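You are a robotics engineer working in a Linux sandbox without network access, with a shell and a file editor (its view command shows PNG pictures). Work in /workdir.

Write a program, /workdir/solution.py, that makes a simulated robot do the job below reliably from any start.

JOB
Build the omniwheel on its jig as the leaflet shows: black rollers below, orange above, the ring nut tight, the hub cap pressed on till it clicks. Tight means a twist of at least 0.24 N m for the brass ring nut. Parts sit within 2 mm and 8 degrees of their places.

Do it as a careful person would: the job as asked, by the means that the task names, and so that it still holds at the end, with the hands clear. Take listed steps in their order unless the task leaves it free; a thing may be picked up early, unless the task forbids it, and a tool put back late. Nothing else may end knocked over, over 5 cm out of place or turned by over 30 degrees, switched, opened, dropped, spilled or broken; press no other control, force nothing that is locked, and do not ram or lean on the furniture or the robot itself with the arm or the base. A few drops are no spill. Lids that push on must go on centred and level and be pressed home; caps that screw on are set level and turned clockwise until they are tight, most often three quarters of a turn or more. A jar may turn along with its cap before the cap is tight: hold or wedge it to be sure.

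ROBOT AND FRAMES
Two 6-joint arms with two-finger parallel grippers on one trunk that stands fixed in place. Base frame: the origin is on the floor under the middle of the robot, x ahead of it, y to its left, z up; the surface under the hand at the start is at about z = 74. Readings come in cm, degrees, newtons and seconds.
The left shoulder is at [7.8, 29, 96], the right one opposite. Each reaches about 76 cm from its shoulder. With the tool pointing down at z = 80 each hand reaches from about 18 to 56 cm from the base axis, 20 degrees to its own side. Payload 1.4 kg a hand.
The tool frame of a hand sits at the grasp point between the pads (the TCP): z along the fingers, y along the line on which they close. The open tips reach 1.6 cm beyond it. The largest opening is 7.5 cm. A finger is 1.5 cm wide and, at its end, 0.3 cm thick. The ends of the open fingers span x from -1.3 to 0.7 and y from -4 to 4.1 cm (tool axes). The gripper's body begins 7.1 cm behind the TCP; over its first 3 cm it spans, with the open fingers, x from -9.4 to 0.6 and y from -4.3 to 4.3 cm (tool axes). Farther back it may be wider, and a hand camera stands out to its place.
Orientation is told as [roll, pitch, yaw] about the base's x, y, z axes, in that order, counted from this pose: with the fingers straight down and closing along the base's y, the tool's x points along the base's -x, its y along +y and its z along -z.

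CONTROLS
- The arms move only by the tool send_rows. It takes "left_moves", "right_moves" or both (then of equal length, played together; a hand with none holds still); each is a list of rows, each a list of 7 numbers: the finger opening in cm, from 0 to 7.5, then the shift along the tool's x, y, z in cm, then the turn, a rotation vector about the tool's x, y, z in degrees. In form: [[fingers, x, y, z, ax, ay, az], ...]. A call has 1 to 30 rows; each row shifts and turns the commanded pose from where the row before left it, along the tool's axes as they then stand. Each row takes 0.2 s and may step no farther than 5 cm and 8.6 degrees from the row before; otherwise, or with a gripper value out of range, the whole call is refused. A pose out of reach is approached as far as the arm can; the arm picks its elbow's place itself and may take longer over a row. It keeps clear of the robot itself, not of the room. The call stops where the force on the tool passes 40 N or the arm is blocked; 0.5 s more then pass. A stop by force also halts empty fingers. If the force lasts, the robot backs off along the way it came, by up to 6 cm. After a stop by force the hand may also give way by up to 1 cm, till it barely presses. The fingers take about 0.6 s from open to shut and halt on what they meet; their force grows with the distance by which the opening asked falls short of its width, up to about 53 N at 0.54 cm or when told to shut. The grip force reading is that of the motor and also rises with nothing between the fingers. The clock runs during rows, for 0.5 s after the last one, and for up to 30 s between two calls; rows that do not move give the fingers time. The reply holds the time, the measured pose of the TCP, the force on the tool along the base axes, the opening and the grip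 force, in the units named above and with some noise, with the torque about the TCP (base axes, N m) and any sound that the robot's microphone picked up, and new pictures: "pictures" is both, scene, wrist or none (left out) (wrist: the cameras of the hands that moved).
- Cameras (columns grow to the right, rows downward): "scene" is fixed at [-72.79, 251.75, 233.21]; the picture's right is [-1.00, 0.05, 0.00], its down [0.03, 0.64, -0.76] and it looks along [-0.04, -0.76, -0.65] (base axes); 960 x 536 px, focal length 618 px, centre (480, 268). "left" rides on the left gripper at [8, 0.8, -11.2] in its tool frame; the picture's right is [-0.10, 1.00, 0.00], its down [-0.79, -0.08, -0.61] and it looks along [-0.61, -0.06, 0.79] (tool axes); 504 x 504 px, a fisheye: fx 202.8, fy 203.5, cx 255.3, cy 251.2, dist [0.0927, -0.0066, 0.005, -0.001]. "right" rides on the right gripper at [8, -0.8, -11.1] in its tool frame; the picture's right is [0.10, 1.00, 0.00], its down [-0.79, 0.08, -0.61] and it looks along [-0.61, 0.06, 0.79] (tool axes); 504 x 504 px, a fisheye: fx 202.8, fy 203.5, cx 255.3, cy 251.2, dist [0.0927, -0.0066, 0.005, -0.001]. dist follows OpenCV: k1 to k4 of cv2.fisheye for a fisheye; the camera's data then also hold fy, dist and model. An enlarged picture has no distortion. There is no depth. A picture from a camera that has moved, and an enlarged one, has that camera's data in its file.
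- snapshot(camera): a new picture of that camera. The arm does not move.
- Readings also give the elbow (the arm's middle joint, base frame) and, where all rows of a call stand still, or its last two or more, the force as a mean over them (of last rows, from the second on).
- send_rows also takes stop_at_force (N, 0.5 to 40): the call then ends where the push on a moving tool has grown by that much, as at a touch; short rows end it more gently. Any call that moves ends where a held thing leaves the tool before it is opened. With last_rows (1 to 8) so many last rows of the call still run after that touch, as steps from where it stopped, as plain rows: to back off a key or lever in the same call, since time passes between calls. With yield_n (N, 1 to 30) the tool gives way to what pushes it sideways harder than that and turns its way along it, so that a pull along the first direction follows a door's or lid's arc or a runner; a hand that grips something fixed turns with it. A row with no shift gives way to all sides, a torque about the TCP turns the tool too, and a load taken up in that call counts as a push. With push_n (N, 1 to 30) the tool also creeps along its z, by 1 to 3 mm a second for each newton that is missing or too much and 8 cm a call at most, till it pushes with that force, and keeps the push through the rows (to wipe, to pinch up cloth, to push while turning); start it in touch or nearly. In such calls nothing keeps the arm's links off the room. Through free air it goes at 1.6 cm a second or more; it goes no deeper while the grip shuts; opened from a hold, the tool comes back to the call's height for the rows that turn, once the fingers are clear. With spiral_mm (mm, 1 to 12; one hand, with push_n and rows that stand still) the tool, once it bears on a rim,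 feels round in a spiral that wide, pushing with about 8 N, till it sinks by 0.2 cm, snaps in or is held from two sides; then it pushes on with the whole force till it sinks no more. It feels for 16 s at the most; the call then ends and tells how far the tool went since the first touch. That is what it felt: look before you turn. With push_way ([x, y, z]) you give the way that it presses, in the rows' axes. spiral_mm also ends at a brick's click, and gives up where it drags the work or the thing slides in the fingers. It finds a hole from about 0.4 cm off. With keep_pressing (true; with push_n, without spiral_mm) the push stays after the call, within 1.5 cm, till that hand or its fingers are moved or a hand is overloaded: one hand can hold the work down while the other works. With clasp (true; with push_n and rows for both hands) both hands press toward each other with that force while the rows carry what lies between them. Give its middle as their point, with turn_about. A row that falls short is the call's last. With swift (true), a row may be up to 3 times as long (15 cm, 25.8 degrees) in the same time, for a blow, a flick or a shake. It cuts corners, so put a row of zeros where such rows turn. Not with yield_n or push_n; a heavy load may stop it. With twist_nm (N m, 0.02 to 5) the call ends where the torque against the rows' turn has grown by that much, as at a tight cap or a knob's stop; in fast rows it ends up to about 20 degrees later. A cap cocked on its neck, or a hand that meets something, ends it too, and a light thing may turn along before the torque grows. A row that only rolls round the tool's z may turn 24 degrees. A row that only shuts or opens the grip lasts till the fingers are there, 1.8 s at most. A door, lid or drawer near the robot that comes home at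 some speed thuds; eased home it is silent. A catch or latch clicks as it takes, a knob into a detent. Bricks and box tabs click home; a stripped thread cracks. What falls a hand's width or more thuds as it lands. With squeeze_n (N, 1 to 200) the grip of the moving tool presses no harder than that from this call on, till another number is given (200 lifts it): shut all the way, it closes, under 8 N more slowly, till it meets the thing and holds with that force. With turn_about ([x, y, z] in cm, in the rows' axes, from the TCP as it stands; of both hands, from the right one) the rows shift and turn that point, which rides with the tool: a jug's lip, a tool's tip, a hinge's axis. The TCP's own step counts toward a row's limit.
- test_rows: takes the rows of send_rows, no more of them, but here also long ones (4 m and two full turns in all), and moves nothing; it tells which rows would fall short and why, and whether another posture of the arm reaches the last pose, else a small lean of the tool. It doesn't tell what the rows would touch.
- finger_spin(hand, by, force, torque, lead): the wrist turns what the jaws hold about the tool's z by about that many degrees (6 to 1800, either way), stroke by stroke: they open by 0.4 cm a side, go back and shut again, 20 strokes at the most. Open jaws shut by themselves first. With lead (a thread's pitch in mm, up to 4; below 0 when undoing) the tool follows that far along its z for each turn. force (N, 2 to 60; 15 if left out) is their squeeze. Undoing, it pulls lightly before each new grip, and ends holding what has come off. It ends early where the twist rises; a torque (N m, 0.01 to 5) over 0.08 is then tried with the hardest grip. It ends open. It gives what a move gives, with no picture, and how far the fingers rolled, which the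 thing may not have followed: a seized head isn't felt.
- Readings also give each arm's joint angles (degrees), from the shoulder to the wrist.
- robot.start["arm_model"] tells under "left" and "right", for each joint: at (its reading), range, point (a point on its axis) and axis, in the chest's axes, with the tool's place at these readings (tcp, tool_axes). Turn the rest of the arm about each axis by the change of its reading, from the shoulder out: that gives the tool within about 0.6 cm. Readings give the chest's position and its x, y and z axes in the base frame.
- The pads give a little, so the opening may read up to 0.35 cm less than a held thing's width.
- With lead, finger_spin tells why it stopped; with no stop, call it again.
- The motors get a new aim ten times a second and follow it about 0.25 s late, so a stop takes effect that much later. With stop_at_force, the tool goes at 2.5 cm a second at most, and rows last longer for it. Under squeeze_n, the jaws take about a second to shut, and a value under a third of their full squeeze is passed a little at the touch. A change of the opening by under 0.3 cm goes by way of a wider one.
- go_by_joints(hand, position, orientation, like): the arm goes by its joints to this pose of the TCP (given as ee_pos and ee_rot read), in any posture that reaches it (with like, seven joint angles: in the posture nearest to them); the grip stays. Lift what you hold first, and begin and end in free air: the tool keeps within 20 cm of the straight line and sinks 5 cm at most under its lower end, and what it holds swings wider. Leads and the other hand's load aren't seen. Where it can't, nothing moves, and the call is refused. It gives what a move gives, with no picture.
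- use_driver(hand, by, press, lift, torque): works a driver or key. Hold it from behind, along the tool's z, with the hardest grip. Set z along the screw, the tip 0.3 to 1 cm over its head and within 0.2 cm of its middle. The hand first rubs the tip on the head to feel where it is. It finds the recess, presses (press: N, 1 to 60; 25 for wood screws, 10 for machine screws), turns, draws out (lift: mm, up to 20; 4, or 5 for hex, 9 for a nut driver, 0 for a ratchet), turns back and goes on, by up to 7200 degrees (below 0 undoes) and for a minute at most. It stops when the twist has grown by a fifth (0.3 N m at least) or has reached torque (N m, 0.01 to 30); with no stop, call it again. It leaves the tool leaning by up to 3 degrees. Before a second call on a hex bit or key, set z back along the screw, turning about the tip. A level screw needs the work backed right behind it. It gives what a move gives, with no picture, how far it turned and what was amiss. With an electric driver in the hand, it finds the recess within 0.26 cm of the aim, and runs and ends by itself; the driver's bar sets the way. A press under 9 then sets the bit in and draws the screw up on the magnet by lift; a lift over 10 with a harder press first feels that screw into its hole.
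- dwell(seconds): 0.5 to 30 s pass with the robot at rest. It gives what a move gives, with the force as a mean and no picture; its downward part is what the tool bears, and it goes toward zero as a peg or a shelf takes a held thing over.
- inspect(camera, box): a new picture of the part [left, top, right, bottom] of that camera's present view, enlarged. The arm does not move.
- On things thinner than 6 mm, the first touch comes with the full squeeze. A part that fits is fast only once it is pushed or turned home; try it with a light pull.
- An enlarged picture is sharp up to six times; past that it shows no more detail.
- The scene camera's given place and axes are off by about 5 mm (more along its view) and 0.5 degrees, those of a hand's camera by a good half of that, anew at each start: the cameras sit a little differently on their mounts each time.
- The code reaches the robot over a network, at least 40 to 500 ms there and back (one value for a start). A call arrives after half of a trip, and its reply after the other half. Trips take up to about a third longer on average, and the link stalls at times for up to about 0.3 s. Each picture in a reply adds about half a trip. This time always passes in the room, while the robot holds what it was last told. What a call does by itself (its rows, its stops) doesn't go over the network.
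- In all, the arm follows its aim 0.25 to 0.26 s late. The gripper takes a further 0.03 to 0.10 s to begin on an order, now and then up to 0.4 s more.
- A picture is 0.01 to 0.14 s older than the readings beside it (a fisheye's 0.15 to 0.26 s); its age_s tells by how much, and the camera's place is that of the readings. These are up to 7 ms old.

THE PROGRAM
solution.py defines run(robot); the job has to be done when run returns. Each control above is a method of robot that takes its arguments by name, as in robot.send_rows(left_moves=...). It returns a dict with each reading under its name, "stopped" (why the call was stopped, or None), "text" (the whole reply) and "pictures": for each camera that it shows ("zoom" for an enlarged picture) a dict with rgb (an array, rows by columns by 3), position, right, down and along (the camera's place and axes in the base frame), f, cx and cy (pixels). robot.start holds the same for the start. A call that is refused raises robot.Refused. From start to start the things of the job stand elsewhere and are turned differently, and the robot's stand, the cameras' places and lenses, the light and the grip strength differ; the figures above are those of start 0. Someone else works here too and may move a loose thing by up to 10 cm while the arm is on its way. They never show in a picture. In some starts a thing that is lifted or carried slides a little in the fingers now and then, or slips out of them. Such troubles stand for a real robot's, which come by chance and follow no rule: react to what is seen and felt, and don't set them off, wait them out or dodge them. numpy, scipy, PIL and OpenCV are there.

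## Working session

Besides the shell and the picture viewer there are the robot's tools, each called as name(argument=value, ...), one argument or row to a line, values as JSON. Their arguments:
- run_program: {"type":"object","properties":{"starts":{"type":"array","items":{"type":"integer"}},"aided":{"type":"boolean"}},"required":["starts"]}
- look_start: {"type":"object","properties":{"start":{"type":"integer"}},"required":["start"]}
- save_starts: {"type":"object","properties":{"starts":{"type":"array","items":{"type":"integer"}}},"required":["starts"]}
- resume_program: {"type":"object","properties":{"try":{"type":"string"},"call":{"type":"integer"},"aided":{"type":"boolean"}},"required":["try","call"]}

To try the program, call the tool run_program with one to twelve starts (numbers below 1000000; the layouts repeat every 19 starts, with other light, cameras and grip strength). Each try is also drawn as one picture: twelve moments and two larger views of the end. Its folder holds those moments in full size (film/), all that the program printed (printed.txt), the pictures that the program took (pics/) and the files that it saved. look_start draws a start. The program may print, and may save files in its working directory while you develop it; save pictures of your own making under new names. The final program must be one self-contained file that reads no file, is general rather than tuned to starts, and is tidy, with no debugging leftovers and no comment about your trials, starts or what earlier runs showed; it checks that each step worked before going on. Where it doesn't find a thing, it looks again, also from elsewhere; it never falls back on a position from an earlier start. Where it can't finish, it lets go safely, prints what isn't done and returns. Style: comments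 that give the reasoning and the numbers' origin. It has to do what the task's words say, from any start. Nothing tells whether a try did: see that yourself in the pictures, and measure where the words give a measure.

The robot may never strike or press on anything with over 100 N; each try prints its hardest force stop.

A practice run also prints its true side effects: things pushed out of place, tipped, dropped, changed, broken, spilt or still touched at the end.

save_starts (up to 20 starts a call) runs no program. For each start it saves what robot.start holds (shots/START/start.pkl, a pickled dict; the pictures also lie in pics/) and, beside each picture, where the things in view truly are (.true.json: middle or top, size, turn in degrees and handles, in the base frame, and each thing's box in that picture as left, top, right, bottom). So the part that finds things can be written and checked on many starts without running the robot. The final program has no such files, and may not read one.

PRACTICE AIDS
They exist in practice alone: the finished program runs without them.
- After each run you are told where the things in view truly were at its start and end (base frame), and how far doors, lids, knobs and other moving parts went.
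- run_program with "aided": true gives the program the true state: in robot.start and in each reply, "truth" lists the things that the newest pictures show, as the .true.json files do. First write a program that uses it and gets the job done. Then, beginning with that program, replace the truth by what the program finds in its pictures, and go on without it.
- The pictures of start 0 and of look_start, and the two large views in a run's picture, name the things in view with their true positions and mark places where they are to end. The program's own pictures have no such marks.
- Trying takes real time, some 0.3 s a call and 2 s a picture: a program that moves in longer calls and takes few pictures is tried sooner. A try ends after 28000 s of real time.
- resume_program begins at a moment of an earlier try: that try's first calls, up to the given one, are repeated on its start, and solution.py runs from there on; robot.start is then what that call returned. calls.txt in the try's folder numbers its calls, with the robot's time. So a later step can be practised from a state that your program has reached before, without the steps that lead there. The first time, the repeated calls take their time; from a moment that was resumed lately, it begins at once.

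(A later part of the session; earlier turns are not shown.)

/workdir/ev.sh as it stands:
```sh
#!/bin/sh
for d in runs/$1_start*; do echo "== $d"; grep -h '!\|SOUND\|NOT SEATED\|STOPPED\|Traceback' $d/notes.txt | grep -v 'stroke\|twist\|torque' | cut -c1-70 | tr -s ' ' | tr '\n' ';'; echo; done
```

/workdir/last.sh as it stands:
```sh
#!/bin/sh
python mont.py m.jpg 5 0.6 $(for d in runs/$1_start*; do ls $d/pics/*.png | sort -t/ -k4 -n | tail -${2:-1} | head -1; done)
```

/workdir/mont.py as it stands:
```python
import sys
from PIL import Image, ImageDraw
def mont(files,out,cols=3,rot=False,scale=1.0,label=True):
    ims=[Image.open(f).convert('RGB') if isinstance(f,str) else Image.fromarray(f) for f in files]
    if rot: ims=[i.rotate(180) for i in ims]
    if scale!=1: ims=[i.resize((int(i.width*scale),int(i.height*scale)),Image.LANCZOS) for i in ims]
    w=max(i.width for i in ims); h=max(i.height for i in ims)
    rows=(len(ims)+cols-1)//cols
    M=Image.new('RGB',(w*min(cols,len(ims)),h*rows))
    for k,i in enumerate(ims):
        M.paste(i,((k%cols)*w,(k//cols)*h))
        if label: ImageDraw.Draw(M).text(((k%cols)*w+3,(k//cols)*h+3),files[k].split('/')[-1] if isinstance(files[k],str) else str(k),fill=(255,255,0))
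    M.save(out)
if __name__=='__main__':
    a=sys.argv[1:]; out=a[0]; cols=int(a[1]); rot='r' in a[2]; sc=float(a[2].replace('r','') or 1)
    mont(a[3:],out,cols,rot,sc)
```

run_program(
  starts=[188,189,190,191,192,193,194,195,203,5000,60001,987654],
)

```text
start 188: the program ran to its end; ended at 1658 s after 811 calls; force stops 0; side effects: none; picture: runs/050_start188/film.png
truly, at the start (base frame, cm): wheel hub middle [47.6, 7.6, 78.2], turned 174.0 degrees; grey lower disc middle [71.9, 34.3, 74.6], turned 10.0 degrees; white middle disc middle [63.0, 11.0, 75.1], turned -86.0 degrees; blue top disc middle [62.6, -1.9, 75.3], turned -172.0 degrees; black barrel roller middle [30.0, 11.0, 75.0], turned -109.0 degrees; black barrel roller middle [62.6, 21.5, 75.0], turned 130.0 degrees; black barrel roller middle [61.9, 29.0, 75.0], turned 165.0 degrees; black barrel roller middle [37.6, -5.6, 75.0], turned 138.0 degrees; black barrel roller middle [36.3, 5.6, 75.0], turned 162.0 degrees; black barrel roller middle [45.8, -9.6, 75.0], turned 69.0 degrees; orange barrel roller middle [34.4, 0.0, 75.0], turned -43.0 degrees; orange barrel roller middle [53.2, -8.5, 75.0], turned 80.0 degrees; orange barrel roller middle [29.2, -1.7, 75.0], turned -5.0 degrees; orange barrel roller middle [51.2, -30.6, 75.0], turned -130.0 degrees; orange barrel roller middle [43.4, -2.1, 75.8], turned -97.0 degrees; orange barrel roller middle [39.3, -32.5, 75.0], turned -87.0 degrees
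truly, at the end (base frame, cm): wheel hub middle [48.0, 0.0, 80.6], turned 148.0 degrees; grey lower disc middle [48.0, 0.0, 77.7], turned -30.0 degrees; white middle disc middle [48.0, 0.0, 79.5], turned -90.0 degrees; blue top disc middle [48.0, 0.0, 81.8], turned -150.0 degrees; black barrel roller middle [48.0, -4.0, 78.2], turned 180.0 degrees; black barrel roller middle [51.5, 1.9, 78.2], turned 120.0 degrees; black barrel roller middle [51.5, -1.9, 78.2], turned -120.0 degrees; black barrel roller middle [44.6, -2.0, 78.2], turned 120.0 degrees; black barrel roller middle [44.5, 1.9, 78.2], turned 60.0 degrees; orange barrel roller middle [50.0, 3.4, 80.4], turned -30.0 degrees; orange barrel roller middle [46.0, -3.4, 80.4], turned -30.0 degrees; orange barrel roller middle [44.0, 0.0, 80.4], turned -90.0 degrees; orange barrel roller middle [52.0, 0.0, 80.4], turned -90.0 degrees; orange barrel roller middle [46.0, 3.5, 80.4], turned -150.0 degrees; orange barrel roller middle [50.0, -3.5, 80.4], turned 30.0 degrees; brass ring nut middle [48.0, 0.0, 83.5], turned -11.0 degrees
The omniwheel is built: all parts sit, the ring nut is tight and the hub cap is on.

start 189: the program ran to its end; ended at 1672 s after 776 calls; force stops 0; side effects: none; picture: runs/050_start189/film.png
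truly, at the start (base frame, cm): wheel hub middle [59.3, -19.1, 78.2], turned 114.0 degrees; grey lower disc middle [72.6, 29.8, 74.6], turned -130.0 degrees; white middle disc middle [67.2, 13.3, 75.1], turned -70.0 degrees; blue top disc middle [64.6, -8.0, 75.3], turned 85.0 degrees; black barrel roller middle [48.3, 24.0, 75.4], turned 82.0 degrees; black barrel roller middle [37.9, -1.4, 75.0], turned -159.0 degrees; black barrel roller middle [53.0, 7.7, 75.0], turned 47.0 degrees; black barrel roller middle [29.9, 3.9, 75.0], turned -45.0 degrees; black barrel roller middle [56.6, 2.4, 75.0], turned -142.0 degrees; black barrel roller middle [38.8, 13.0, 75.0], turned -78.0 degrees; orange barrel roller middle [67.1, -31.2, 75.0], turned 164.0 degrees; orange barrel roller middle [46.8, -9.7, 75.0], turned 155.0 degrees; orange barrel roller middle [35.3, -9.4, 75.0], turned 82.0 degrees; orange barrel roller middle [70.3, -16.8, 75.0], turned -49.0 degrees; orange barrel roller middle [39.8, 4.9, 75.0], turned -69.0 degrees; orange barrel roller middle [39.6, -31.8, 75.0], turned -48.0 degrees
truly, at the end (base frame, cm): wheel hub middle [48.0, 0.0, 80.6], turned 148.0 degrees; grey lower disc middle [48.0, 0.0, 77.7], turned 148.0 degrees; white middle disc middle [48.0, 0.0, 79.5], turned -92.0 degrees; blue top disc middle [48.0, 0.0, 81.8], turned 88.0 degrees; black barrel roller middle [51.4, -2.1, 78.2], turned 58.0 degrees; black barrel roller middle [47.8, -4.0, 78.2], turned 178.0 degrees; black barrel roller middle [51.6, 1.8, 78.2], turned -62.0 degrees; black barrel roller middle [44.7, 2.2, 78.2], turned -122.0 degrees; black barrel roller middle [44.5, -1.9, 78.2], turned -62.0 degrees; orange barrel roller middle [52.0, -0.1, 80.4], turned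 -92.0 degrees; orange barrel roller middle [50.2, 3.4, 80.4], turned 148.0 degrees; orange barrel roller middle [45.9, -3.4, 80.4], turned -32.0 degrees; orange barrel roller middle [46.2, 3.6, 80.4], turned 28.0 degrees; orange barrel roller middle [44.0, 0.2, 80.4], turned -92.0 degrees; orange barrel roller middle [49.9, -3.6, 80.4], turned 28.0 degrees; brass ring nut middle [48.0, 0.0, 83.5], turned -106.0 degrees
The omniwheel is built: all parts sit, the ring nut is tight and the hub cap is on.

start 190: the program ran to its end; ended at 1424 s after 768 calls; force stops 0; side effects: none; picture: runs/050_start190/film.png
truly, at the start (base frame, cm): wheel hub middle [60.4, 8.2, 78.2], turned -154.0 degrees; grey lower disc middle [74.6, 32.0, 74.6], turned -1.0 degrees; white middle disc middle [60.3, 24.7, 75.1], turned 103.0 degrees; blue top disc middle [60.0, -1.3, 75.3], turned -87.0 degrees; black barrel roller middle [35.8, 6.2, 75.0], turned 169.0 degrees; black barrel roller middle [59.1, 36.0, 75.0], turned -117.0 degrees; black barrel roller middle [52.9, 11.5, 75.8], turned -1.0 degrees; black barrel roller middle [46.3, -0.6, 75.0], turned -13.0 degrees; black barrel roller middle [57.5, 41.9, 75.0], turned -35.0 degrees; orange barrel roller middle [70.1, -1.9, 75.0], turned -172.0 degrees; orange barrel roller middle [51.3, -28.9, 75.0], turned 74.0 degrees; orange barrel roller middle [57.0, -17.2, 75.0], turned -19.0 degrees; orange barrel roller middle [33.8, -14.8, 75.0], turned -138.0 degrees; orange barrel roller middle [59.0, -27.6, 75.0], turned 57.0 degrees; orange barrel roller middle [38.8, 10.9, 75.0], turned -120.0 degrees; brass ring nut middle [50.1, -19.3, 74.4], turned -64.0 degrees
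truly, at the end (base frame, cm): wheel hub middle [48.0, 10.0, 80.6], turned -152.0 degrees; grey lower disc middle [48.0, 10.0, 77.7], turned -31.0 degrees; white middle disc middle [48.0, 10.0, 79.5], turned 88.0 degrees; blue top disc middle [48.0, 10.0, 81.8], turned -92.0 degrees; black barrel roller middle [48.2, 14.0, 78.2], turned 179.0 degrees; black barrel roller middle [51.5, 11.9, 78.2], turned 119.0 degrees; black barrel roller middle [44.5, 8.1, 78.2], turned -61.0 degrees; black barrel roller middle [51.4, 7.9, 78.2], turned -121.0 degrees; black barrel roller middle [44.7, 12.1, 78.2], turned -121.0 degrees; black barrel roller middle [47.9, 6.0, 78.2], turned -2.0 degrees; orange barrel roller middle [50.1, 13.4, 80.4], turned 148.0 degrees; orange barrel roller middle [49.9, 6.5, 80.4], turned 28.0 degrees; orange barrel roller middle [46.2, 13.5, 80.4], turned 28.0 degrees; orange barrel roller middle [46.0, 6.6, 80.4], turned 148.0 degrees; orange barrel roller middle [52.0, 9.9, 80.4], turned 88.0 degrees; orange barrel roller middle [44.0, 10.2, 80.4], turned -92.0 degrees
The omniwheel is built: all parts sit, the ring nut is tight and the hub cap is on.

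start 191: the program ran to its end; ended at 1410 s after 817 calls; force stops 0; side effects: none; picture: runs/050_start191/film.png
truly, at the start (base frame, cm): wheel hub middle [68.7, -32.5, 78.2], turned 33.0 degrees; grey lower disc middle [60.9, 26.9, 74.6], turned -89.0 degrees; white middle disc middle [62.2, 0.1, 75.1], turned -145.0 degrees; blue top disc middle [61.8, -18.6, 75.3], turned -88.0 degrees; black barrel roller middle [47.5, -1.0, 75.8], turned -17.0 degrees; black barrel roller middle [65.2, 11.4, 75.0], turned 173.0 degrees; black barrel roller middle [37.8, 10.0, 75.0], turned -14.0 degrees; black barrel roller middle [25.8, 18.0, 75.0], turned -79.0 degrees; black barrel roller middle [31.4, 7.0, 75.0], turned 13.0 degrees; black barrel roller middle [36.3, 15.1, 75.0], turned 135.0 degrees; orange barrel roller middle [34.4, -40.8, 75.0], turned -42.0 degrees; orange barrel roller middle [58.1, -29.2, 75.0], turned -43.0 degrees; orange barrel roller middle [65.7, -44.2, 75.0], turned 81.0 degrees; orange barrel roller middle [33.0, -10.7, 75.0], turned -72.0 degrees; orange barrel roller middle [46.6, -13.9, 75.0], turned -176.0 degrees; orange barrel roller middle [70.4, -20.6, 75.0], turned -102.0 degrees
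truly, at the end (base frame, cm): wheel hub middle [48.0, -5.0, 80.6], turned 148.0 degrees; grey lower disc middle [48.0, -5.0, 77.7], turned -152.0 degrees; white middle disc middle [48.0, -5.0, 79.5], turned -153.0 degrees; blue top disc middle [48.0, -5.0, 81.8], turned -93.0 degrees; black barrel roller middle [51.5, -3.2, 78.2], turned -62.0 degrees; black barrel roller middle [51.4, -7.2, 78.2], turned 57.0 degrees; black barrel roller middle [47.8, -9.0, 78.2], turned -2.0 degrees; black barrel roller middle [44.6, -2.9, 78.2], turned -122.0 degrees; black barrel roller middle [48.1, -1.0, 78.2], turned -2.0 degrees; black barrel roller middle [44.5, -6.8, 78.2], turned 118.0 degrees; orange barrel roller middle [45.7, -8.3, 80.4], turned -34.0 degrees; orange barrel roller middle [49.7, -8.6, 80.4], turned 27.0 degrees; orange barrel roller middle [52.0, -5.3, 80.4], turned 86.0 degrees; orange barrel roller middle [44.0, -4.7, 80.4], turned -94.0 degrees; orange barrel roller middle [46.3, -1.4, 80.4], turned -154.0 degrees; orange barrel roller middle [50.3, -1.7, 80.4], turned -34.0 degrees
The omniwheel is built: all parts sit, the ring nut is tight and the hub cap is on.

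start 192: the program ran to its end; ended at 1350 s after 747 calls; force stops 0; side effects: none; picture: runs/050_start192/film.png
truly, at the start (base frame, cm): wheel hub middle [57.5, 32.5, 78.2], turned 17.0 degrees; grey lower disc middle [72.9, 36.1, 74.6], turned -141.0 degrees; white middle disc middle [61.1, 18.4, 75.1], turned 6.0 degrees; blue top disc middle [35.6, 0.4, 75.3], turned 39.0 degrees; black barrel roller middle [32.0, 11.0, 75.0], turned -56.0 degrees; black barrel roller middle [52.1, 7.3, 75.8], turned -111.0 degrees; black barrel roller middle [36.2, 27.6, 75.0], turned -134.0 degrees; black barrel roller middle [59.2, 4.8, 75.0], turned 26.0 degrees; black barrel roller middle [67.2, -1.3, 75.0], turned 144.0 degrees; black barrel roller middle [30.6, 21.4, 75.0], turned 136.0 degrees; orange barrel roller middle [56.6, -20.1, 75.0], turned 110.0 degrees; orange barrel roller middle [57.0, -3.3, 75.0], turned -61.0 degrees; orange barrel roller middle [39.4, -22.5, 75.0], turned 125.0 degrees; orange barrel roller middle [50.9, -12.7, 75.8], turned -8.0 degrees; orange barrel roller middle [47.2, 9.1, 75.8], turned 134.0 degrees; orange barrel roller middle [25.3, -7.8, 75.0], turned -128.0 degrees
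truly, at the end (base frame, cm): wheel hub middle [48.0, 5.0, 80.6], turned 28.0 degrees; grey lower disc middle [48.0, 5.0, 77.7], turned -152.0 degrees; white middle disc middle [48.0, 5.0, 79.5], turned -32.0 degrees; blue top disc middle [48.0, 5.0, 81.8], turned 27.0 degrees; black barrel roller middle [48.2, 9.0, 78.2], turned -2.0 degrees; black barrel roller middle [44.5, 3.1, 78.2], turned 118.0 degrees; black barrel roller middle [51.4, 2.9, 78.2], turned -122.0 degrees; black barrel roller middle [47.9, 1.0, 78.2], turned -2.0 degrees; black barrel roller middle [51.5, 6.9, 78.2], turned -62.0 degrees; black barrel roller middle [44.6, 7.1, 78.2], turned 58.0 degrees; orange barrel roller middle [52.0, 4.8, 80.4], turned 88.0 degrees; orange barrel roller middle [50.2, 8.3, 80.4], turned -32.0 degrees; orange barrel roller middle [46.2, 8.5, 80.4], turned -152.0 degrees; orange barrel roller middle [49.9, 1.5, 80.4], turned 28.0 degrees; orange barrel roller middle [44.1, 5.2, 80.4], turned 88.0 degrees; orange barrel roller middle [45.9, 1.7, 80.4], turned 148.0 degrees
The omniwheel is built: all parts sit, the ring nut is tight and the hub cap is on.

start 193: the program ran to its end; ended at 924 s after 489 calls; force stops 0; side effects: none; picture: runs/050_start193/film.png
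truly, at the start (base frame, cm): wheel hub middle [60.9, 13.0, 78.2], turned -122.0 degrees; grey lower disc middle [69.4, 39.4, 74.6], turned 130.0 degrees; white middle disc middle [61.0, 22.8, 75.1], turned -98.0 degrees; blue top disc middle [37.5, -25.1, 75.3], turned 18.0 degrees; black barrel roller middle [48.7, 5.3, 75.8], turned 129.0 degrees; black barrel roller middle [40.9, 27.5, 75.4], turned -37.0 degrees; black barrel roller middle [52.4, 9.9, 75.8], turned -154.0 degrees; black barrel roller middle [29.7, 30.8, 75.0], turned -28.0 degrees; black barrel roller middle [41.2, 33.1, 75.1], turned -177.0 degrees; black barrel roller middle [63.1, 2.5, 75.0], turned 100.0 degrees; orange barrel roller middle [67.3, 9.5, 75.0], turned 68.0 degrees; orange barrel roller middle [57.7, 3.6, 75.0], turned 15.0 degrees; orange barrel roller middle [35.9, 7.9, 75.0], turned 116.0 degrees; orange barrel roller middle [66.3, -3.8, 75.0], turned -28.0 degrees; orange barrel roller middle [36.6, -15.4, 75.0], turned -121.0 degrees; orange barrel roller middle [39.8, -2.7, 75.0], turned 149.0 degrees
truly, at the end (base frame, cm): wheel hub middle [48.0, 10.0, 80.6], turned -90.0 degrees; grey lower disc middle [48.0, 9.9, 77.7], turned 151.0 degrees; white middle disc middle [61.0, 22.8, 75.1], turned -98.0 degrees; blue top disc middle [37.5, -25.1, 75.3], turned 18.0 degrees; black barrel roller middle [48.7, 5.3, 75.8], turned 129.0 degrees; black barrel roller middle [48.0, 13.9, 78.2], turned 1.0 degrees; black barrel roller middle [44.6, 8.0, 78.2], turned 120.0 degrees; black barrel roller middle [48.0, 6.0, 78.2], turned -180.0 degrees; black barrel roller middle [51.5, 7.9, 78.2], turned 61.0 degrees; orange barrel roller middle [67.3, 9.5, 75.0], turned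 68.0 degrees; orange barrel roller middle [57.7, 3.6, 75.0], turned 15.0 degrees; orange barrel roller middle [66.3, -3.8, 75.0], turned -28.0 degrees; orange barrel roller middle [36.6, -15.4, 75.0], turned -121.0 degrees; orange barrel roller middle [39.8, -2.7, 75.0], turned 149.0 degrees; brass ring nut middle [59.6, -26.1, 74.4], turned 39.0 degrees; red hub cap middle [66.0, -21.9, 74.6], turned -132.0 degrees
Stopped: neither hand can get at the black roller
Not fitted: black roller, white disc, orange roller, blue disc, ring nut, hub cap

start 194: the program ran to its end; ended at 1639 s after 781 calls; force stops 0; side effects: none; picture: runs/050_start194/film.png
truly, at the start (base frame, cm): wheel hub middle [63.7, -18.9, 78.2], turned -167.0 degrees; grey lower disc middle [69.9, 31.8, 74.6], turned -137.0 degrees; white middle disc middle [62.9, 14.6, 75.1], turned -83.0 degrees; blue top disc middle [64.3, -4.7, 75.3], turned -98.0 degrees; black barrel roller middle [37.0, 24.1, 75.0], turned 28.0 degrees; black barrel roller middle [56.1, 4.2, 75.0], turned -118.0 degrees; black barrel roller middle [36.8, 7.9, 75.0], turned -77.0 degrees; black barrel roller middle [45.1, 20.0, 75.4], turned -83.0 degrees; black barrel roller middle [39.1, 14.3, 75.0], turned -56.0 degrees; black barrel roller middle [39.3, -1.9, 75.0], turned 83.0 degrees; orange barrel roller middle [33.0, -4.4, 75.0], turned -1.0 degrees; orange barrel roller middle [57.6, -26.7, 75.0], turned 15.0 degrees; orange barrel roller middle [32.0, -22.8, 75.0], turned 126.0 degrees; orange barrel roller middle [44.7, -3.3, 75.8], turned 61.0 degrees; orange barrel roller middle [53.2, -32.0, 75.0], turned -17.0 degrees; orange barrel roller middle [39.9, -8.8, 75.0],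 turned -31.0 degrees
truly, at the end (base frame, cm): wheel hub middle [48.0, 0.0, 80.6], turned -92.0 degrees; grey lower disc middle [48.0, 0.0, 77.7], turned 146.0 degrees; white middle disc middle [48.0, 0.0, 79.5], turned -94.0 degrees; blue top disc middle [48.0, 0.0, 81.8], turned -94.0 degrees; black barrel roller middle [44.7, 2.2, 78.2], turned -124.0 degrees; black barrel roller middle [51.5, 1.8, 78.2], turned -64.0 degrees; black barrel roller middle [44.4, -1.8, 78.2], turned -63.0 degrees; black barrel roller middle [47.7, -4.0, 78.2], turned 176.0 degrees; black barrel roller middle [48.3, 4.0, 78.2], turned -4.0 degrees; black barrel roller middle [51.3, -2.3, 78.2], turned 56.0 degrees; orange barrel roller middle [49.7, -3.6, 80.4], turned 26.0 degrees; orange barrel roller middle [50.2, 3.3, 80.4], turned 146.0 degrees; orange barrel roller middle [45.8, -3.3, 80.4], turned 146.0 degrees; orange barrel roller middle [44.0, 0.2, 80.4], turned 86.0 degrees; orange barrel roller middle [52.0, -0.2, 80.4], turned -94.0 degrees; orange barrel roller middle [46.2, 3.5, 80.4], turned 26.0 degrees
The omniwheel is built: all parts sit, the ring nut is tight and the hub cap is on.

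start 195: the program ran to its end; ended at 1386 s after 762 calls; force stops 0; side effects: none; picture: runs/050_start195/film.png
truly, at the start (base frame, cm): wheel hub middle [60.3, -17.8, 78.2], turned -55.0 degrees; grey lower disc middle [60.6, 43.5, 74.6], turned -123.0 degrees; white middle disc middle [60.1, 23.9, 75.1], turned -88.0 degrees; blue top disc middle [62.1, -2.2, 75.3], turned -91.0 degrees; black barrel roller middle [39.9, 6.6, 75.0], turned 76.0 degrees; black barrel roller middle [38.5, 17.4, 75.0], turned -94.0 degrees; black barrel roller middle [57.6, 12.0, 75.0], turned -99.0 degrees; black barrel roller middle [48.8, 14.5, 75.8], turned -45.0 degrees; black barrel roller middle [49.0, -0.6, 75.1], turned 76.0 degrees; orange barrel roller middle [51.8, 7.5, 75.8], turned 129.0 degrees; orange barrel roller middle [67.4, -21.6, 75.0], turned -117.0 degrees; orange barrel roller middle [37.5, 1.2, 75.0], turned -85.0 degrees; orange barrel roller middle [44.1, -25.5, 75.0], turned -70.0 degrees; orange barrel roller middle [38.0, -7.4, 75.0], turned -107.0 degrees; orange barrel roller middle [63.8, 5.8, 75.0], turned -8.0 degrees; brass ring nut middle [32.0, -15.9, 74.4], turned 124.0 degrees
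truly, at the end (base frame, cm): wheel hub middle [48.0, 10.0, 80.6], turned -32.0 degrees; grey lower disc middle [48.0, 10.0, 77.7], turned -151.0 degrees; white middle disc middle [48.0, 10.0, 79.5], turned -90.0 degrees; blue top disc middle [48.0, 10.0, 81.8], turned -90.0 degrees; black barrel roller middle [44.6, 12.0, 78.2], turned -121.0 degrees; black barrel roller middle [44.5, 8.1, 78.2], turned -61.0 degrees; black barrel roller middle [47.9, 6.0, 78.2], turned 180.0 degrees; black barrel roller middle [48.0, 14.0, 78.2], turned 179.0 degrees; orange barrel roller middle [44.0, 10.1, 80.4], turned 90.0 degrees; orange barrel roller middle [50.1, 13.4, 80.4], turned 149.0 degrees; orange barrel roller middle [46.1, 13.5, 80.4], turned 29.0 degrees; orange barrel roller middle [49.9, 6.5, 80.4], turned 29.0 degrees; orange barrel roller middle [45.9, 6.6, 80.4], turned 149.0 degrees; orange barrel roller middle [52.0, 9.9, 80.4], turned 89.0 degrees; brass ring nut middle [48.0, 10.0, 83.5], turned 104.0 degrees; red hub cap middle [48.0, 10.0, 84.9], turned -109.0 degrees
The omniwheel is built: all parts sit, the ring nut is tight and the hub cap is on.

start 203: the program ran to its end; ended at 1499 s after 793 calls; force stops 0; side effects: none; picture: runs/050_start203/film.png
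truly, at the start (base frame, cm): wheel hub middle [36.9, 13.4, 78.2], turned -46.0 degrees; grey lower disc middle [61.7, 38.0, 74.6], turned -160.0 degrees; white middle disc middle [59.5, 16.0, 75.1], turned 5.0 degrees; blue top disc middle [60.4, -3.3, 75.3], turned -81.0 degrees; black barrel roller middle [30.1, 15.2, 75.0], turned 131.0 degrees; black barrel roller middle [40.0, 22.3, 75.0], turned 101.0 degrees; black barrel roller middle [44.4, 19.6, 75.0], turned -86.0 degrees; black barrel roller middle [38.6, 27.7, 75.0], turned 27.0 degrees; black barrel roller middle [39.1, -2.0, 75.0], turned 83.0 degrees; black barrel roller middle [80.7, 30.2, 75.0], turned 126.0 degrees; orange barrel roller middle [69.3, 7.3, 75.0], turned -131.0 degrees; orange barrel roller middle [41.4, 5.9, 75.0], turned -80.0 degrees; orange barrel roller middle [70.7, -0.7, 75.0], turned 117.0 degrees; orange barrel roller middle [47.9, -14.2, 76.0], turned -45.0 degrees; orange barrel roller middle [39.3, -19.8, 75.0], turned -78.0 degrees; orange barrel roller middle [38.2, -7.6, 75.0], turned -67.0 degrees
truly, at the end (base frame, cm): grey lower disc middle [48.0, 10.0, 77.7], turned -151.0 degrees; white middle disc middle [48.0, 10.0, 79.5], turned -32.0 degrees; blue top disc middle [48.0, 10.0, 81.8], turned -31.0 degrees; black barrel roller middle [44.6, 12.0, 78.2], turned -121.0 degrees; black barrel roller middle [48.0, 14.0, 78.2], turned 179.0 degrees; black barrel roller middle [48.0, 6.0, 78.2], turned -1.0 degrees; black barrel roller middle [44.5, 8.0, 78.2], turned -61.0 degrees; black barrel roller middle [51.4, 8.0, 78.2], turned 59.0 degrees; orange barrel roller middle [50.1, 13.4, 80.3], turned 148.0 degrees; orange barrel roller middle [44.0,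 10.1, 80.4], turned -92.0 degrees; orange barrel roller middle [49.9, 6.5, 80.4], turned -152.0 degrees; orange barrel roller middle [52.0, 9.9, 80.4], turned -92.0 degrees; orange barrel roller middle [45.9, 6.6, 80.4], turned 149.0 degrees; orange barrel roller middle [46.1, 13.5, 80.4], turned 28.0 degrees; brass ring nut middle [48.0, 10.0, 83.5], turned -37.0 degrees; red hub cap middle [48.0, 10.0, 84.9], turned -84.0 degrees
The omniwheel is built: all parts sit, the ring nut is tight and the hub cap is on.

start 5000: the program ran to its end; ended at 1694 s after 756 calls; force stops 0; side effects: none; picture: runs/050_start5000/film.png
truly, at the start (base frame, cm): wheel hub middle [60.9, 13.0, 78.2], turned -122.0 degrees; grey lower disc middle [69.4, 39.4, 74.6], turned 130.0 degrees; white middle disc middle [61.0, 22.8, 75.1], turned -98.0 degrees; blue top disc middle [37.5, -25.1, 75.3], turned 18.0 degrees; black barrel roller middle [48.7, 5.3, 75.8], turned 129.0 degrees; black barrel roller middle [40.9, 27.5, 75.4], turned -37.0 degrees; black barrel roller middle [52.4, 9.9, 75.8], turned -154.0 degrees; black barrel roller middle [29.7, 30.8, 75.0], turned -28.0 degrees; black barrel roller middle [41.2, 33.1, 75.1], turned -177.0 degrees; black barrel roller middle [63.1, 2.5, 75.0], turned 100.0 degrees; orange barrel roller middle [67.3, 9.5, 75.0], turned 68.0 degrees; orange barrel roller middle [57.7, 3.6, 75.0], turned 15.0 degrees; orange barrel roller middle [35.9, 7.9, 75.0], turned 116.0 degrees; orange barrel roller middle [66.3, -3.8, 75.0], turned -28.0 degrees; orange barrel roller middle [36.6, -15.4, 75.0], turned -121.0 degrees; orange barrel roller middle [39.8, -2.7, 75.0], turned 149.0 degrees
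truly, at the end (base frame, cm): wheel hub middle [48.0, 10.0, 80.6], turned -92.0 degrees; grey lower disc middle [48.0, 10.0, 77.7], turned 147.0 degrees; white middle disc middle [48.0, 10.0, 79.5], turned -153.0 degrees; blue top disc middle [48.0, 10.0, 81.8], turned 87.0 degrees; black barrel roller middle [44.5, 8.2, 78.2], turned 117.0 degrees; black barrel roller middle [48.2, 14.0, 78.2], turned -3.0 degrees; black barrel roller middle [47.8, 6.0, 78.2], turned 177.0 degrees; black barrel roller middle [44.6, 12.1, 78.2], turned 57.0 degrees; black barrel roller middle [51.3, 7.8, 78.2], turned 57.0 degrees; orange barrel roller middle [50.2, 13.3, 80.4], turned -33.0 degrees; orange barrel roller middle [46.2, 13.6, 80.4], turned 27.0 degrees; orange barrel roller middle [44.0, 10.2, 80.4], turned 87.0 degrees; orange barrel roller middle [52.0, 9.7, 80.4], turned 87.0 degrees; orange barrel roller middle [49.8, 6.4, 80.4], turned -153.0 degrees; orange barrel roller middle [45.8, 6.7, 80.4], turned 147.0 degrees; brass ring nut middle [48.0, 10.0, 83.5], turned 50.0 degrees
The omniwheel is built: all parts sit, the ring nut is tight and the hub cap is on.

start 60001: the program ran to its end; ended at 1538 s after 812 calls; force stops 0; side effects: none; picture: runs/050_start60001/film.png
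truly, at the start (base frame, cm): wheel hub middle [59.3, -19.1, 78.2], turned 114.0 degrees; grey lower disc middle [72.6, 29.8, 74.6], turned -130.0 degrees; white middle disc middle [67.2, 13.3, 75.1], turned -70.0 degrees; blue top disc middle [64.6, -8.0, 75.3], turned 85.0 degrees; black barrel roller middle [48.3, 24.0, 75.4], turned 82.0 degrees; black barrel roller middle [37.9, -1.4, 75.0], turned -159.0 degrees; black barrel roller middle [53.0, 7.7, 75.0], turned 47.0 degrees; black barrel roller middle [29.9, 3.9, 75.0], turned -45.0 degrees; black barrel roller middle [56.6, 2.4, 75.0], turned -142.0 degrees; black barrel roller middle [38.8, 13.0, 75.0], turned -78.0 degrees; orange barrel roller middle [67.1, -31.2, 75.0], turned 164.0 degrees; orange barrel roller middle [46.8, -9.7, 75.0], turned 155.0 degrees; orange barrel roller middle [35.3, -9.4, 75.0], turned 82.0 degrees; orange barrel roller middle [70.3, -16.8, 75.0], turned -49.0 degrees; orange barrel roller middle [39.8, 4.9, 75.0], turned -69.0 degrees; orange barrel roller middle [39.6, -31.8, 75.0], turned -48.0 degrees
truly, at the end (base frame, cm): wheel hub middle [48.0, 0.0, 80.6], turned 148.0 degrees; grey lower disc middle [48.0, 0.0, 77.7], turned 148.0 degrees; white middle disc middle [48.0, 0.0, 79.5], turned -92.0 degrees; blue top disc middle [48.0, 0.0, 81.8], turned 89.0 degrees; black barrel roller middle [47.9, -4.0, 78.2], turned -2.0 degrees; black barrel roller middle [44.5, -1.9, 78.2], turned -62.0 degrees; black barrel roller middle [51.5, 1.9, 78.2], turned -62.0 degrees; black barrel roller middle [44.7, 2.2, 78.2], turned -122.0 degrees; black barrel roller middle [51.4, -2.0, 78.2], turned -122.0 degrees; orange barrel roller middle [52.0, -0.1, 80.4],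 turned -92.0 degrees; orange barrel roller middle [50.0, 3.5, 80.4], turned 148.0 degrees; orange barrel roller middle [45.9, -3.4, 80.4], turned -32.0 degrees; orange barrel roller middle [46.1, 3.5, 80.4], turned 28.0 degrees; orange barrel roller middle [44.0, 0.2, 80.4], turned -92.0 degrees; orange barrel roller middle [49.9, -3.5, 80.4], turned 28.0 degrees; brass ring nut middle [48.0, 0.0, 83.5], turned -104.0 degrees
The omniwheel is built: all parts sit, the ring nut is tight and the hub cap is on.

start 987654: the program ran to its end; ended at 1382 s after 738 calls; force stops 0; side effects: none; picture: runs/050_start987654/film.png
truly, at the start (base frame, cm): wheel hub middle [33.6, 23.0, 78.2], turned -96.0 degrees; grey lower disc middle [65.9, 34.4, 74.6], turned 71.0 degrees; white middle disc middle [65.9, 18.9, 75.1], turned -161.0 degrees; blue top disc middle [59.4, -12.5, 75.3], turned 47.0 degrees; black barrel roller middle [30.0, 29.1, 75.0], turned 142.0 degrees; black barrel roller middle [54.9, 12.9, 75.0], turned -31.0 degrees; black barrel roller middle [38.8, 32.3, 75.0], turned 99.0 degrees; black barrel roller middle [36.5, 3.8, 75.0], turned -17.0 degrees; black barrel roller middle [31.4, 4.2, 75.0], turned 10.0 degrees; orange barrel roller middle [52.2, -32.5, 75.0], turned 103.0 degrees; orange barrel roller middle [59.7, -23.8, 75.0], turned 115.0 degrees; orange barrel roller middle [57.2, 7.3, 75.0], turned 121.0 degrees; orange barrel roller middle [54.1, -23.0, 75.0], turned 20.0 degrees; orange barrel roller middle [26.7, -3.4, 75.9], turned -91.0 degrees; orange barrel roller middle [38.7, 9.4, 75.0], turned 66.0 degrees; brass ring nut middle [26.5, -2.1, 74.4], turned 178.0 degrees
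truly, at the end (base frame, cm): grey lower disc middle [48.0, 5.0, 77.7], turned 28.0 degrees; white middle disc middle [48.0, 5.0, 79.5], turned 148.0 degrees; blue top disc middle [48.0, 5.0, 81.8], turned 88.0 degrees; black barrel roller middle [44.6, 7.1, 78.2], turned 58.0 degrees; black barrel roller middle [51.5, 6.8, 78.2], turned -61.0 degrees; black barrel roller middle [51.4, 2.9, 78.2], turned -122.0 degrees; black barrel roller middle [44.5, 3.1, 78.2], turned 118.0 degrees; black barrel roller middle [47.9, 1.0, 78.2], turned -2.0 degrees; black barrel roller middle [48.1, 9.0, 78.2], turned -2.0 degrees; orange barrel roller middle [50.1, 8.4, 80.4], turned 148.0 degrees; orange barrel roller middle [52.0, 4.9, 80.4], turned 87.0 degrees; orange barrel roller middle [45.8, 1.7, 80.4], turned 148.0 degrees; orange barrel roller middle [49.8, 1.5, 80.4], turned 28.0 degrees; orange barrel roller middle [46.1, 8.5, 80.4], turned 28.0 degrees; orange barrel roller middle [44.0, 5.2, 80.4], turned 88.0 degrees; brass ring nut middle [48.0, 5.0, 83.5], turned -153.0 degrees
The omniwheel is built: all parts sit, the ring nut is tight and the hub cap is on.
```

```bash
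cd /workdir && ./ev.sh 050 | head -120 && ./last.sh 050
```

```text
== runs/050_start188
[74 112] !survey lacks;[551 1064] !NOT INSERTED;[803 1640] SOUND heard snap;
== runs/050_start189
[79 135] !survey lacks;[242 467] !nopick;[314 620] !doubt black roller 0 0.15 0.58 [ 0.16 0. 0.55 0.02 20.;[314 620] !right_wheel;[321 634] !doubt black roller 0 0.18 0.56 [ 0.15 -0. 0.55 0.09 20.;[321 634] NOT SEATED black roller;[555 1138] !doubt orange roller 5 0.57 0.64 [ 0.23 -0.1 -0.18 0.03 -;[555 1138] !right_wheel;[768 1652] SOUND heard snap;
== runs/050_start190
[74 92] !survey lacks;[334 553] !NOT INSERTED;[505 866] !NOT INSERTED;[760 1409] SOUND heard snap;
== runs/050_start191
[91 123] !survey lacks;[114 163] !lineup none;[116 165] !lineup none;[116 165] !NOT INSERTED;[172 263] !lineup none;[598 964] !NOT INSERTED;[809 1395] SOUND heard snap;
== runs/050_start192
[84 117] !survey lacks;[90 131] !nopick;[96 140] !nopick;[226 366] !nopick;[739 1334] SOUND heard snap;
== runs/050_start193
[84 137] !survey lacks;[361 665] !survey lacks black roller;[430 788] !survey lacks black roller;[480 876] !survey lacks;
== runs/050_start194
[81 135] !survey lacks;[246 472] !nopick;[255 492] STOPPED stopped in row 10 (left hand): the held thing lef;[255 492] !SLIPPED [41.06 11.76 79.3 ] 0.71;[773 1621] SOUND heard snap;
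== runs/050_start195
[86 116] !survey lacks;[560 951] STOPPED stopped in row 11 (left hand): the held thing lef;[560 951] !SLIPPED [56.92 4.18 87.66] 1.09;[754 1371] SOUND heard snap;
== runs/050_start203
[77 101] !survey lacks;[286 494] !nopick;[441 778] STOPPED stopped in row 9 (right hand): the held thing lef;[441 778] !SLIPPED [50.47 -6.08 79.1 ] 1.99;[458 810] !nopick;[471 834] !NOT INSERTED;[498 896] !nopick;[785 1483] SOUND heard snap;
== runs/050_start5000
[86 158] !survey lacks;[748 1675] SOUND heard snap;
== runs/050_start60001
[79 110] !survey lacks;[203 342] !doubt black roller 5 0.15 0.66 [ 0.05 -0.38 0.5 -0.01 -0.;[203 342] !right_wheel;[210 353] !doubt black roller 5 0.13 0.59 [ 0.04 -0.38 0.48 -0.02 -0.;[210 353] NOT SEATED black roller;[314 550] !doubt black roller 0 0.14 0.56 [ 0.16 -0.02 0.58 0.01 18.;[314 550] !right_wheel;[321 560] !doubt black roller 0 0.18 0.59 [ 0.14 -0.02 0.56 0.13 20.;[321 560] NOT SEATED black roller;[576 1044] !doubt orange roller 5 0.6 0.66 [ 0.1 -0.14 -0.15 0. -0;[576 1044] !right_wheel;[804 1521] SOUND heard snap;
== runs/050_start987654
[95 136] !survey lacks;[730 1365] SOUND heard snap;
```

```bash
cd /workdir && head -80 runs/050_start193/notes.txt; ls runs/050_start193 | head -80
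```

```text
[4 6] mount left True 0.84 [ 0.01 -0.21 -0.03  0.18  0.23  0.15]
[7 9]   learn left 1 miss [ 0.    0.   -0.14 -0.94  0.18  0.  ] left [ 0.    0.   -0.   -0.01 -0.01 -0.  ] d4 0.5
[10 12]   learn left 2 miss [-0.1   0.51  0.09  0.13 -0.03  0.19] left [-0.04  0.03  0.03 -0.12  0.08  0.08] d4 0.48
[13 16]   learn left 3 miss [ 0.36 -0.1   0.12 -0.07 -0.43 -0.13] left [ 0.04 -0.04 -0.01 -0.02 -0.2  -0.11] d4 0.46
[19 25]   learn left 4 miss [-0.09 -0.02 -0.01 -0.    0.14  0.07] left [-0.04 -0.    0.01 -0.01  0.05  0.05] d4 0.4
[21 28]   learn left 5 miss [ 0.08  0.17 -0.08 -0.37 -0.05  0.17] left [ 0.05  0.1  -0.05 -0.34 -0.07  0.13] d4 0.39
[25 35] mount right True 0.78 [-0.03 -0.14 -0.46 -0.07  0.17  0.24]
[28 39]   learn right 1 miss [-0.28  0.36 -0.52 -1.7  -0.91  1.18] left [-0.    0.   -0.   -0.01 -0.   -0.  ] d4 0.01
[31 42]   learn right 2 miss [ 0.12  0.57  0.13  0.48  0.35 -0.24] left [ 0.04  0.01  0.03  0.02 -0.02 -0.09] d4 -0.02
[38 52]   learn right 3 miss [-0.06 -0.32  0.05 -0.09  0.1  -0.17] left [-0.03 -0.07  0.05  0.05  0.1  -0.13] d4 0.07
[40 55]   learn right 4 miss [-0.04 -0.09  0.12  0.29 -0.3  -0.32] left [-0.02 -0.07  0.02  0.18 -0.15 -0.22] d4 0.17
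[42 58]   learn right 5 miss [-0.27  0.11 -0.02 -0.17  0.13  0.26] left [-0.12  0.05  0.01 -0.13 -0.03  0.16] d4 0.19
[44 63]  measure rack right [48.5 -9.5 74. ] [48.36 -9.64 74.09] tilt 0.2 sup 0.78 col 0.93
[46 66]  measure blue disc right [ 38.5 -26.   74. ] [ 38.4  -26.14  74.07] tilt 0.15 sup 0.69 col 1.0
[48 69]  measure ring nut right [ 60.5 -26.5  74. ] [ 60.49 -26.39  73.98] tilt 0.17 sup 0.69 col 1.0
[49 69]  measure hub cap right [ 66.5 -21.5  74. ] [ 66.75 -21.93  73.97] tilt 0.26 sup 0.81 col 0.99
[51 74]  measure orange roller right [40.  -3.5 74. ] [40.01 -3.61 75.03] tilt 0.19 sup 0.71 col 0.97
[53 78]  measure orange roller right [66.5 -4.  74. ] [66.46 -3.77 74.98] tilt 0.01 sup 0.78 col 0.98
[55 82]  measure orange roller right [ 37.  -16.5  74. ] [ 37.15 -16.35  75.03] tilt 0.07 sup 0.81 col 0.97
[57 86]  measure black roller right [ 57. -38.  74.] [ 58.24 -37.55  75.01] tilt 0.0 sup 0.22 col 1.0
[61 94]  measure rack left [47.  28.5 74. ] [47.1  28.54 74.07] tilt 0.23 sup 0.81 col 0.98
[62 94]  measure white disc left [60.  22.5 74. ] [60.37 22.76 74.15] tilt 0.26 sup 0.66 col 1.0
[62 94]  measure grey disc left [60.  22.5 74. ] [60.33 22.77 75.05] tilt 0.25 sup 0.61 col 1.0
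[62 94]  measure white disc left [60.  22.5 74. ] [60.37 22.76 74.15] tilt 0.26 sup 0.66 col 1.0
[64 100]  measure grey disc left [60.5 22.5 74. ] [60.32 22.76 75.03] tilt 0.32 sup 0.59 col 0.1
[65 100]  measure hub left [60.5 13.  74. ] [60.56 12.92 74.14] tilt 0.2 sup 0.61 col 0.69
[66 100]  measure orange roller left [58.   3.5 74. ] [57.65  3.31 74.97] tilt 0.08 sup 0.64 col 0.95
[68 107]  measure orange roller left [35.5  7.  74. ] [35.67  6.92 75.01] tilt 0.02 sup 0.78 col 0.97
[70 111]  measure orange roller left [67. 10. 74.] [67.02  9.41 75.  ] tilt 0.01 sup 0.78 col 0.96
[72 115]  measure black roller left [63.   2.5 74. ] [63.27  2.63 75.07] tilt 0.04 sup 0.74 col 0.98
[74 119]  measure black roller left [28.5 30.  74. ] [28.79 29.78 75.01] tilt 0.06 sup 0.79 col 0.98
[75 119]  measure black roller left [40.  26.5 74.8] [40.21 26.81 75.4 ] tilt 23.39 sup 0.54 col 0.98
[76 119]  measure black roller left [40.5 32.5 74. ] [40.26 32.47 75.14] tilt 10.6 sup 0.76 col 0.95
[78 126]  measure black roller left [52.5  9.5 74.8] [52.25  9.58 75.81] tilt 0.54 sup 0.75 col 0.98
[80 130]  measure grey disc left [68.  39.5 74. ] [68.22 39.49 74.16] tilt 0.24 sup 0.68 col 0.93
[80 130]  measure grey disc left [68.  39.5 74. ] [68.22 39.49 74.16] tilt 0.24 sup 0.68 col 0.93
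[80 130]  measure white disc left [68.  39.5 74. ] [68.01 39.45 73.52] tilt 0.28 sup 0.4 col 0.74
[82 135]  measure black roller left [74.5 10.  76. ] [75.23  8.34 78.21] tilt 5.91 sup 0.4 col 0.32
[84 137]  measure black roller left [74.5 10.  76. ] [82.08  7.41 74.87] tilt 0.18 sup 0.43 col 0.49
[84 137] !survey lacks
[86 142]  refine black roller left True sup 0.83 moved [-0.11 -0.08  0.08 -0.23  0.02 -0.25] at [52.14  9.5  75.88]
[86 142] PLAN black roller [52.14  9.5  75.88] left w 2.0 open 3.5 drop 0.0 p9/r-0 p10/r0 seat 1 [-13.27  -9.45   1.  ] 0.4s
[88 145]  refine black roller left True sup 0.79 moved [ 0.02  0.11  0.05  0.24 -0.18  0.25] at [52.16  9.61 75.94]
[89 148]     glide [ 0.06  0.39 -1.09] err [-0.16 -0.06 -0.14] rot 0.28 F [-3.   1.6 -1.1] Tz 0.0
[90 149]     glide [0.16 0.06 0.14] err [ 0.01 -0.06  0.07] rot 0.14 F [ 3.4 -1.7  1.1] Tz -0.02
[91 152]     glide [-0.01  0.06 -1.77] err [-0.1  -0.02  0.05] rot 0.14 F [ 1.8 -0.5 -0.2] Tz 0.0
[92 154]     glide [ 0.1   0.02 -0.05] err [-0.05 -0.04  0.13] rot 0.2 F [-1.9  0.4  0.2] Tz 0.01
[93 156]    fingers 0 -> 1.84 16.5
[95 162]     glide [-0.22  0.   -1.72] err [-0.01  0.07  0.38] rot 0.22 F [-1.1  1.9  1.1] Tz 0.0
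[96 164]    fingers 2.6 -> 2.63 0.1
[97 166]     glide [-0.18  0.14  1.28] err [-0.04  0.06 -0.08] rot 0.4 F [ 0.1 -0.4  0.6] Tz 0.04
[99 169]  refine hub left True sup 0.62 moved [-0.1  -0.14  0.07 -0.14 -0.05 -0.02] at [60.46 12.78 74.2 ]
[99 169] PLAN hub [60.46 12.78 74.2 ] left w 2.2 open 3.7 drop 0.0 p28/r-0 p28/r0 seat 0 [0.   0.   2.45] 0.1s
[101 171]  refine hub left True sup 0.66 moved [-0.03  0.15  0.05 -0.13 -0.2  -0.01] at [60.42 12.94 74.26]
[102 174]     glide [-0.07  0.46 -1.24] err [-0.12 -0.04 -0.1 ] rot 0.25 F [-2.2  1.  -0.8] Tz 0.02
[103 177]     glide [ 0.12  0.04 -1.6 ] err [-0.05  0.02 -0.06] rot 0.25 F [ 9.7 -2.4 -1. ] Tz -0.05
[104 179]    fingers 0 -> 2.17 16.8
[106 182]   work True sup [0.71 0.71] off [-0.06  0.07  0.03  0.1  -0.06 -0.01]
[106 182]   held True sup 0.65 off [-0.06 -0.   -0.03  0.01 -0.49 -0.1 ] gap 2.17
[106 182]   LINE at [ 0.25 -0.23  1.94] [-0.58 -0.35 -0.09] drop 0.0
[107 185]     glide [-0.28  0.03 -1.09] err [-0.1  -0.04 -0.17] rot 0.25 F [-1.   0.7 -0.4] Tz -0.03
[108 187]     glide [0.1  0.04 0.17] err [-0.07 -0.03 -0.13] rot 0.19 F [ 1.  -0.5 -1.7] Tz 0.03
[109 187]   work True sup [0.72 0.72] off [-0.04  0.06  0.08  0.05  0.03  0.02]
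[109 187]   held True sup 0.59 off [-0.06  0.    0.05 -0.11  0.09 -0.01] gap 2.17
[109 187]   LINE at [ 0.01 -0.    0.62] [ 0.17 -0.07 -0.11] drop 0.0
[110 190]     glide [-0.01  0.01  0.23] err [-0.03 -0.06 -0.04] rot 0.09 F [-0.8 -0.1 -1.5] Tz -0.02
[111 192]     glide [ 0.03  0.06 -0.81] err [-0.05 -0.04  0.14] rot 0.22 F [-0.3  0.3 -0.9] Tz 0.0
[111 192]   lowered True 0.14 wiggles 0
[112 192]   work True sup [0.73 0.73] off [-0.07  0.04  0.05  0.04  0.1  -0.03]
[112 192]   held True sup 0.66 off [ 0.08  0.   -0.06 -0.    0.22 -0.11] gap 2.17
[112 192]   LINE at [-0.09  0.06  0.14] [-0.1   0.02  0.13] drop 0.0
[112 192]   HEIGHT 0.14
[113 195]    fingers 3.6 -> 3.59 0.1
[114 196]     glide [-0.6  -0.02  1.15] err [0.02 0.11 0.05] rot 0.14 F [0.1 0.4 0.2] Tz 0.0
[118 202]   work True sup [0.78 0.78] off [-0.04 -0.04  0.03  0.08  0.08 -0.04]
[118 202]   work True sup [0.77 0.77] off [ 0.    0.06 -0.06  0.    0.03  0.03]
[118 202]   sits hub 0 0.64 0.64 [ 0.   -0.    0.04 -0.26  0.05 -0.05]
[118 202] INSTALLED hub
[120 207]  refine grey disc left True sup 0.66 moved [-0.07 -0.   -0.02  0.03  0.03  0.02] at [68.15 39.48 74.14]
[120 207] PLAN grey disc [68.15 39.48 74.14] left w 5.71 open 7.21 drop 0.0 p42/r0 p42/r0 seat 0 [0.   0.   3.15] 0.1s
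calls.txt
film
film.png
fin114.pkl
fin142.pkl
fin166.pkl
fin190.pkl
fin213.pkl
fin244.pkl
fin267.pkl
glances084.pkl
glances341.pkl
glances413.pkl
glances480.pkl
h106.pkl
h109.pkl
h112.pkl
h118.pkl
h118_116.pkl
h129.pkl
h133.pkl
h140.pkl
h146.pkl
h146_144.pkl
h157.pkl
h162.pkl
h164.pkl
h170.pkl
h170_168.pkl
h181.pkl
h184.pkl
h188.pkl
h194.pkl
h194_192.pkl
h204.pkl
h208.pkl
h211.pkl
h217.pkl
h217_215.pkl
h231.pkl
h234.pkl
h242.pkl
h248.pkl
h248_246.pkl
h257.pkl
h259.pkl
h265.pkl
h271.pkl
h271_269.pkl
inst104.pkl
inst127.pkl
inst155.pkl
inst179.pkl
inst202.pkl
inst229.pkl
inst255.pkl
log.pkl
m044.pkl
m046.pkl
m048.pkl
m049.pkl
m051.pkl
m053.pkl
m055.pkl
m057.pkl
m061.pkl
m062.pkl
m064.pkl
m065.pkl
m066.pkl
m068.pkl
m070.pkl
m072.pkl
m074.pkl
m075.pkl
m076.pkl
m078.pkl
m080.pkl
m082.pkl
m084.pkl
```

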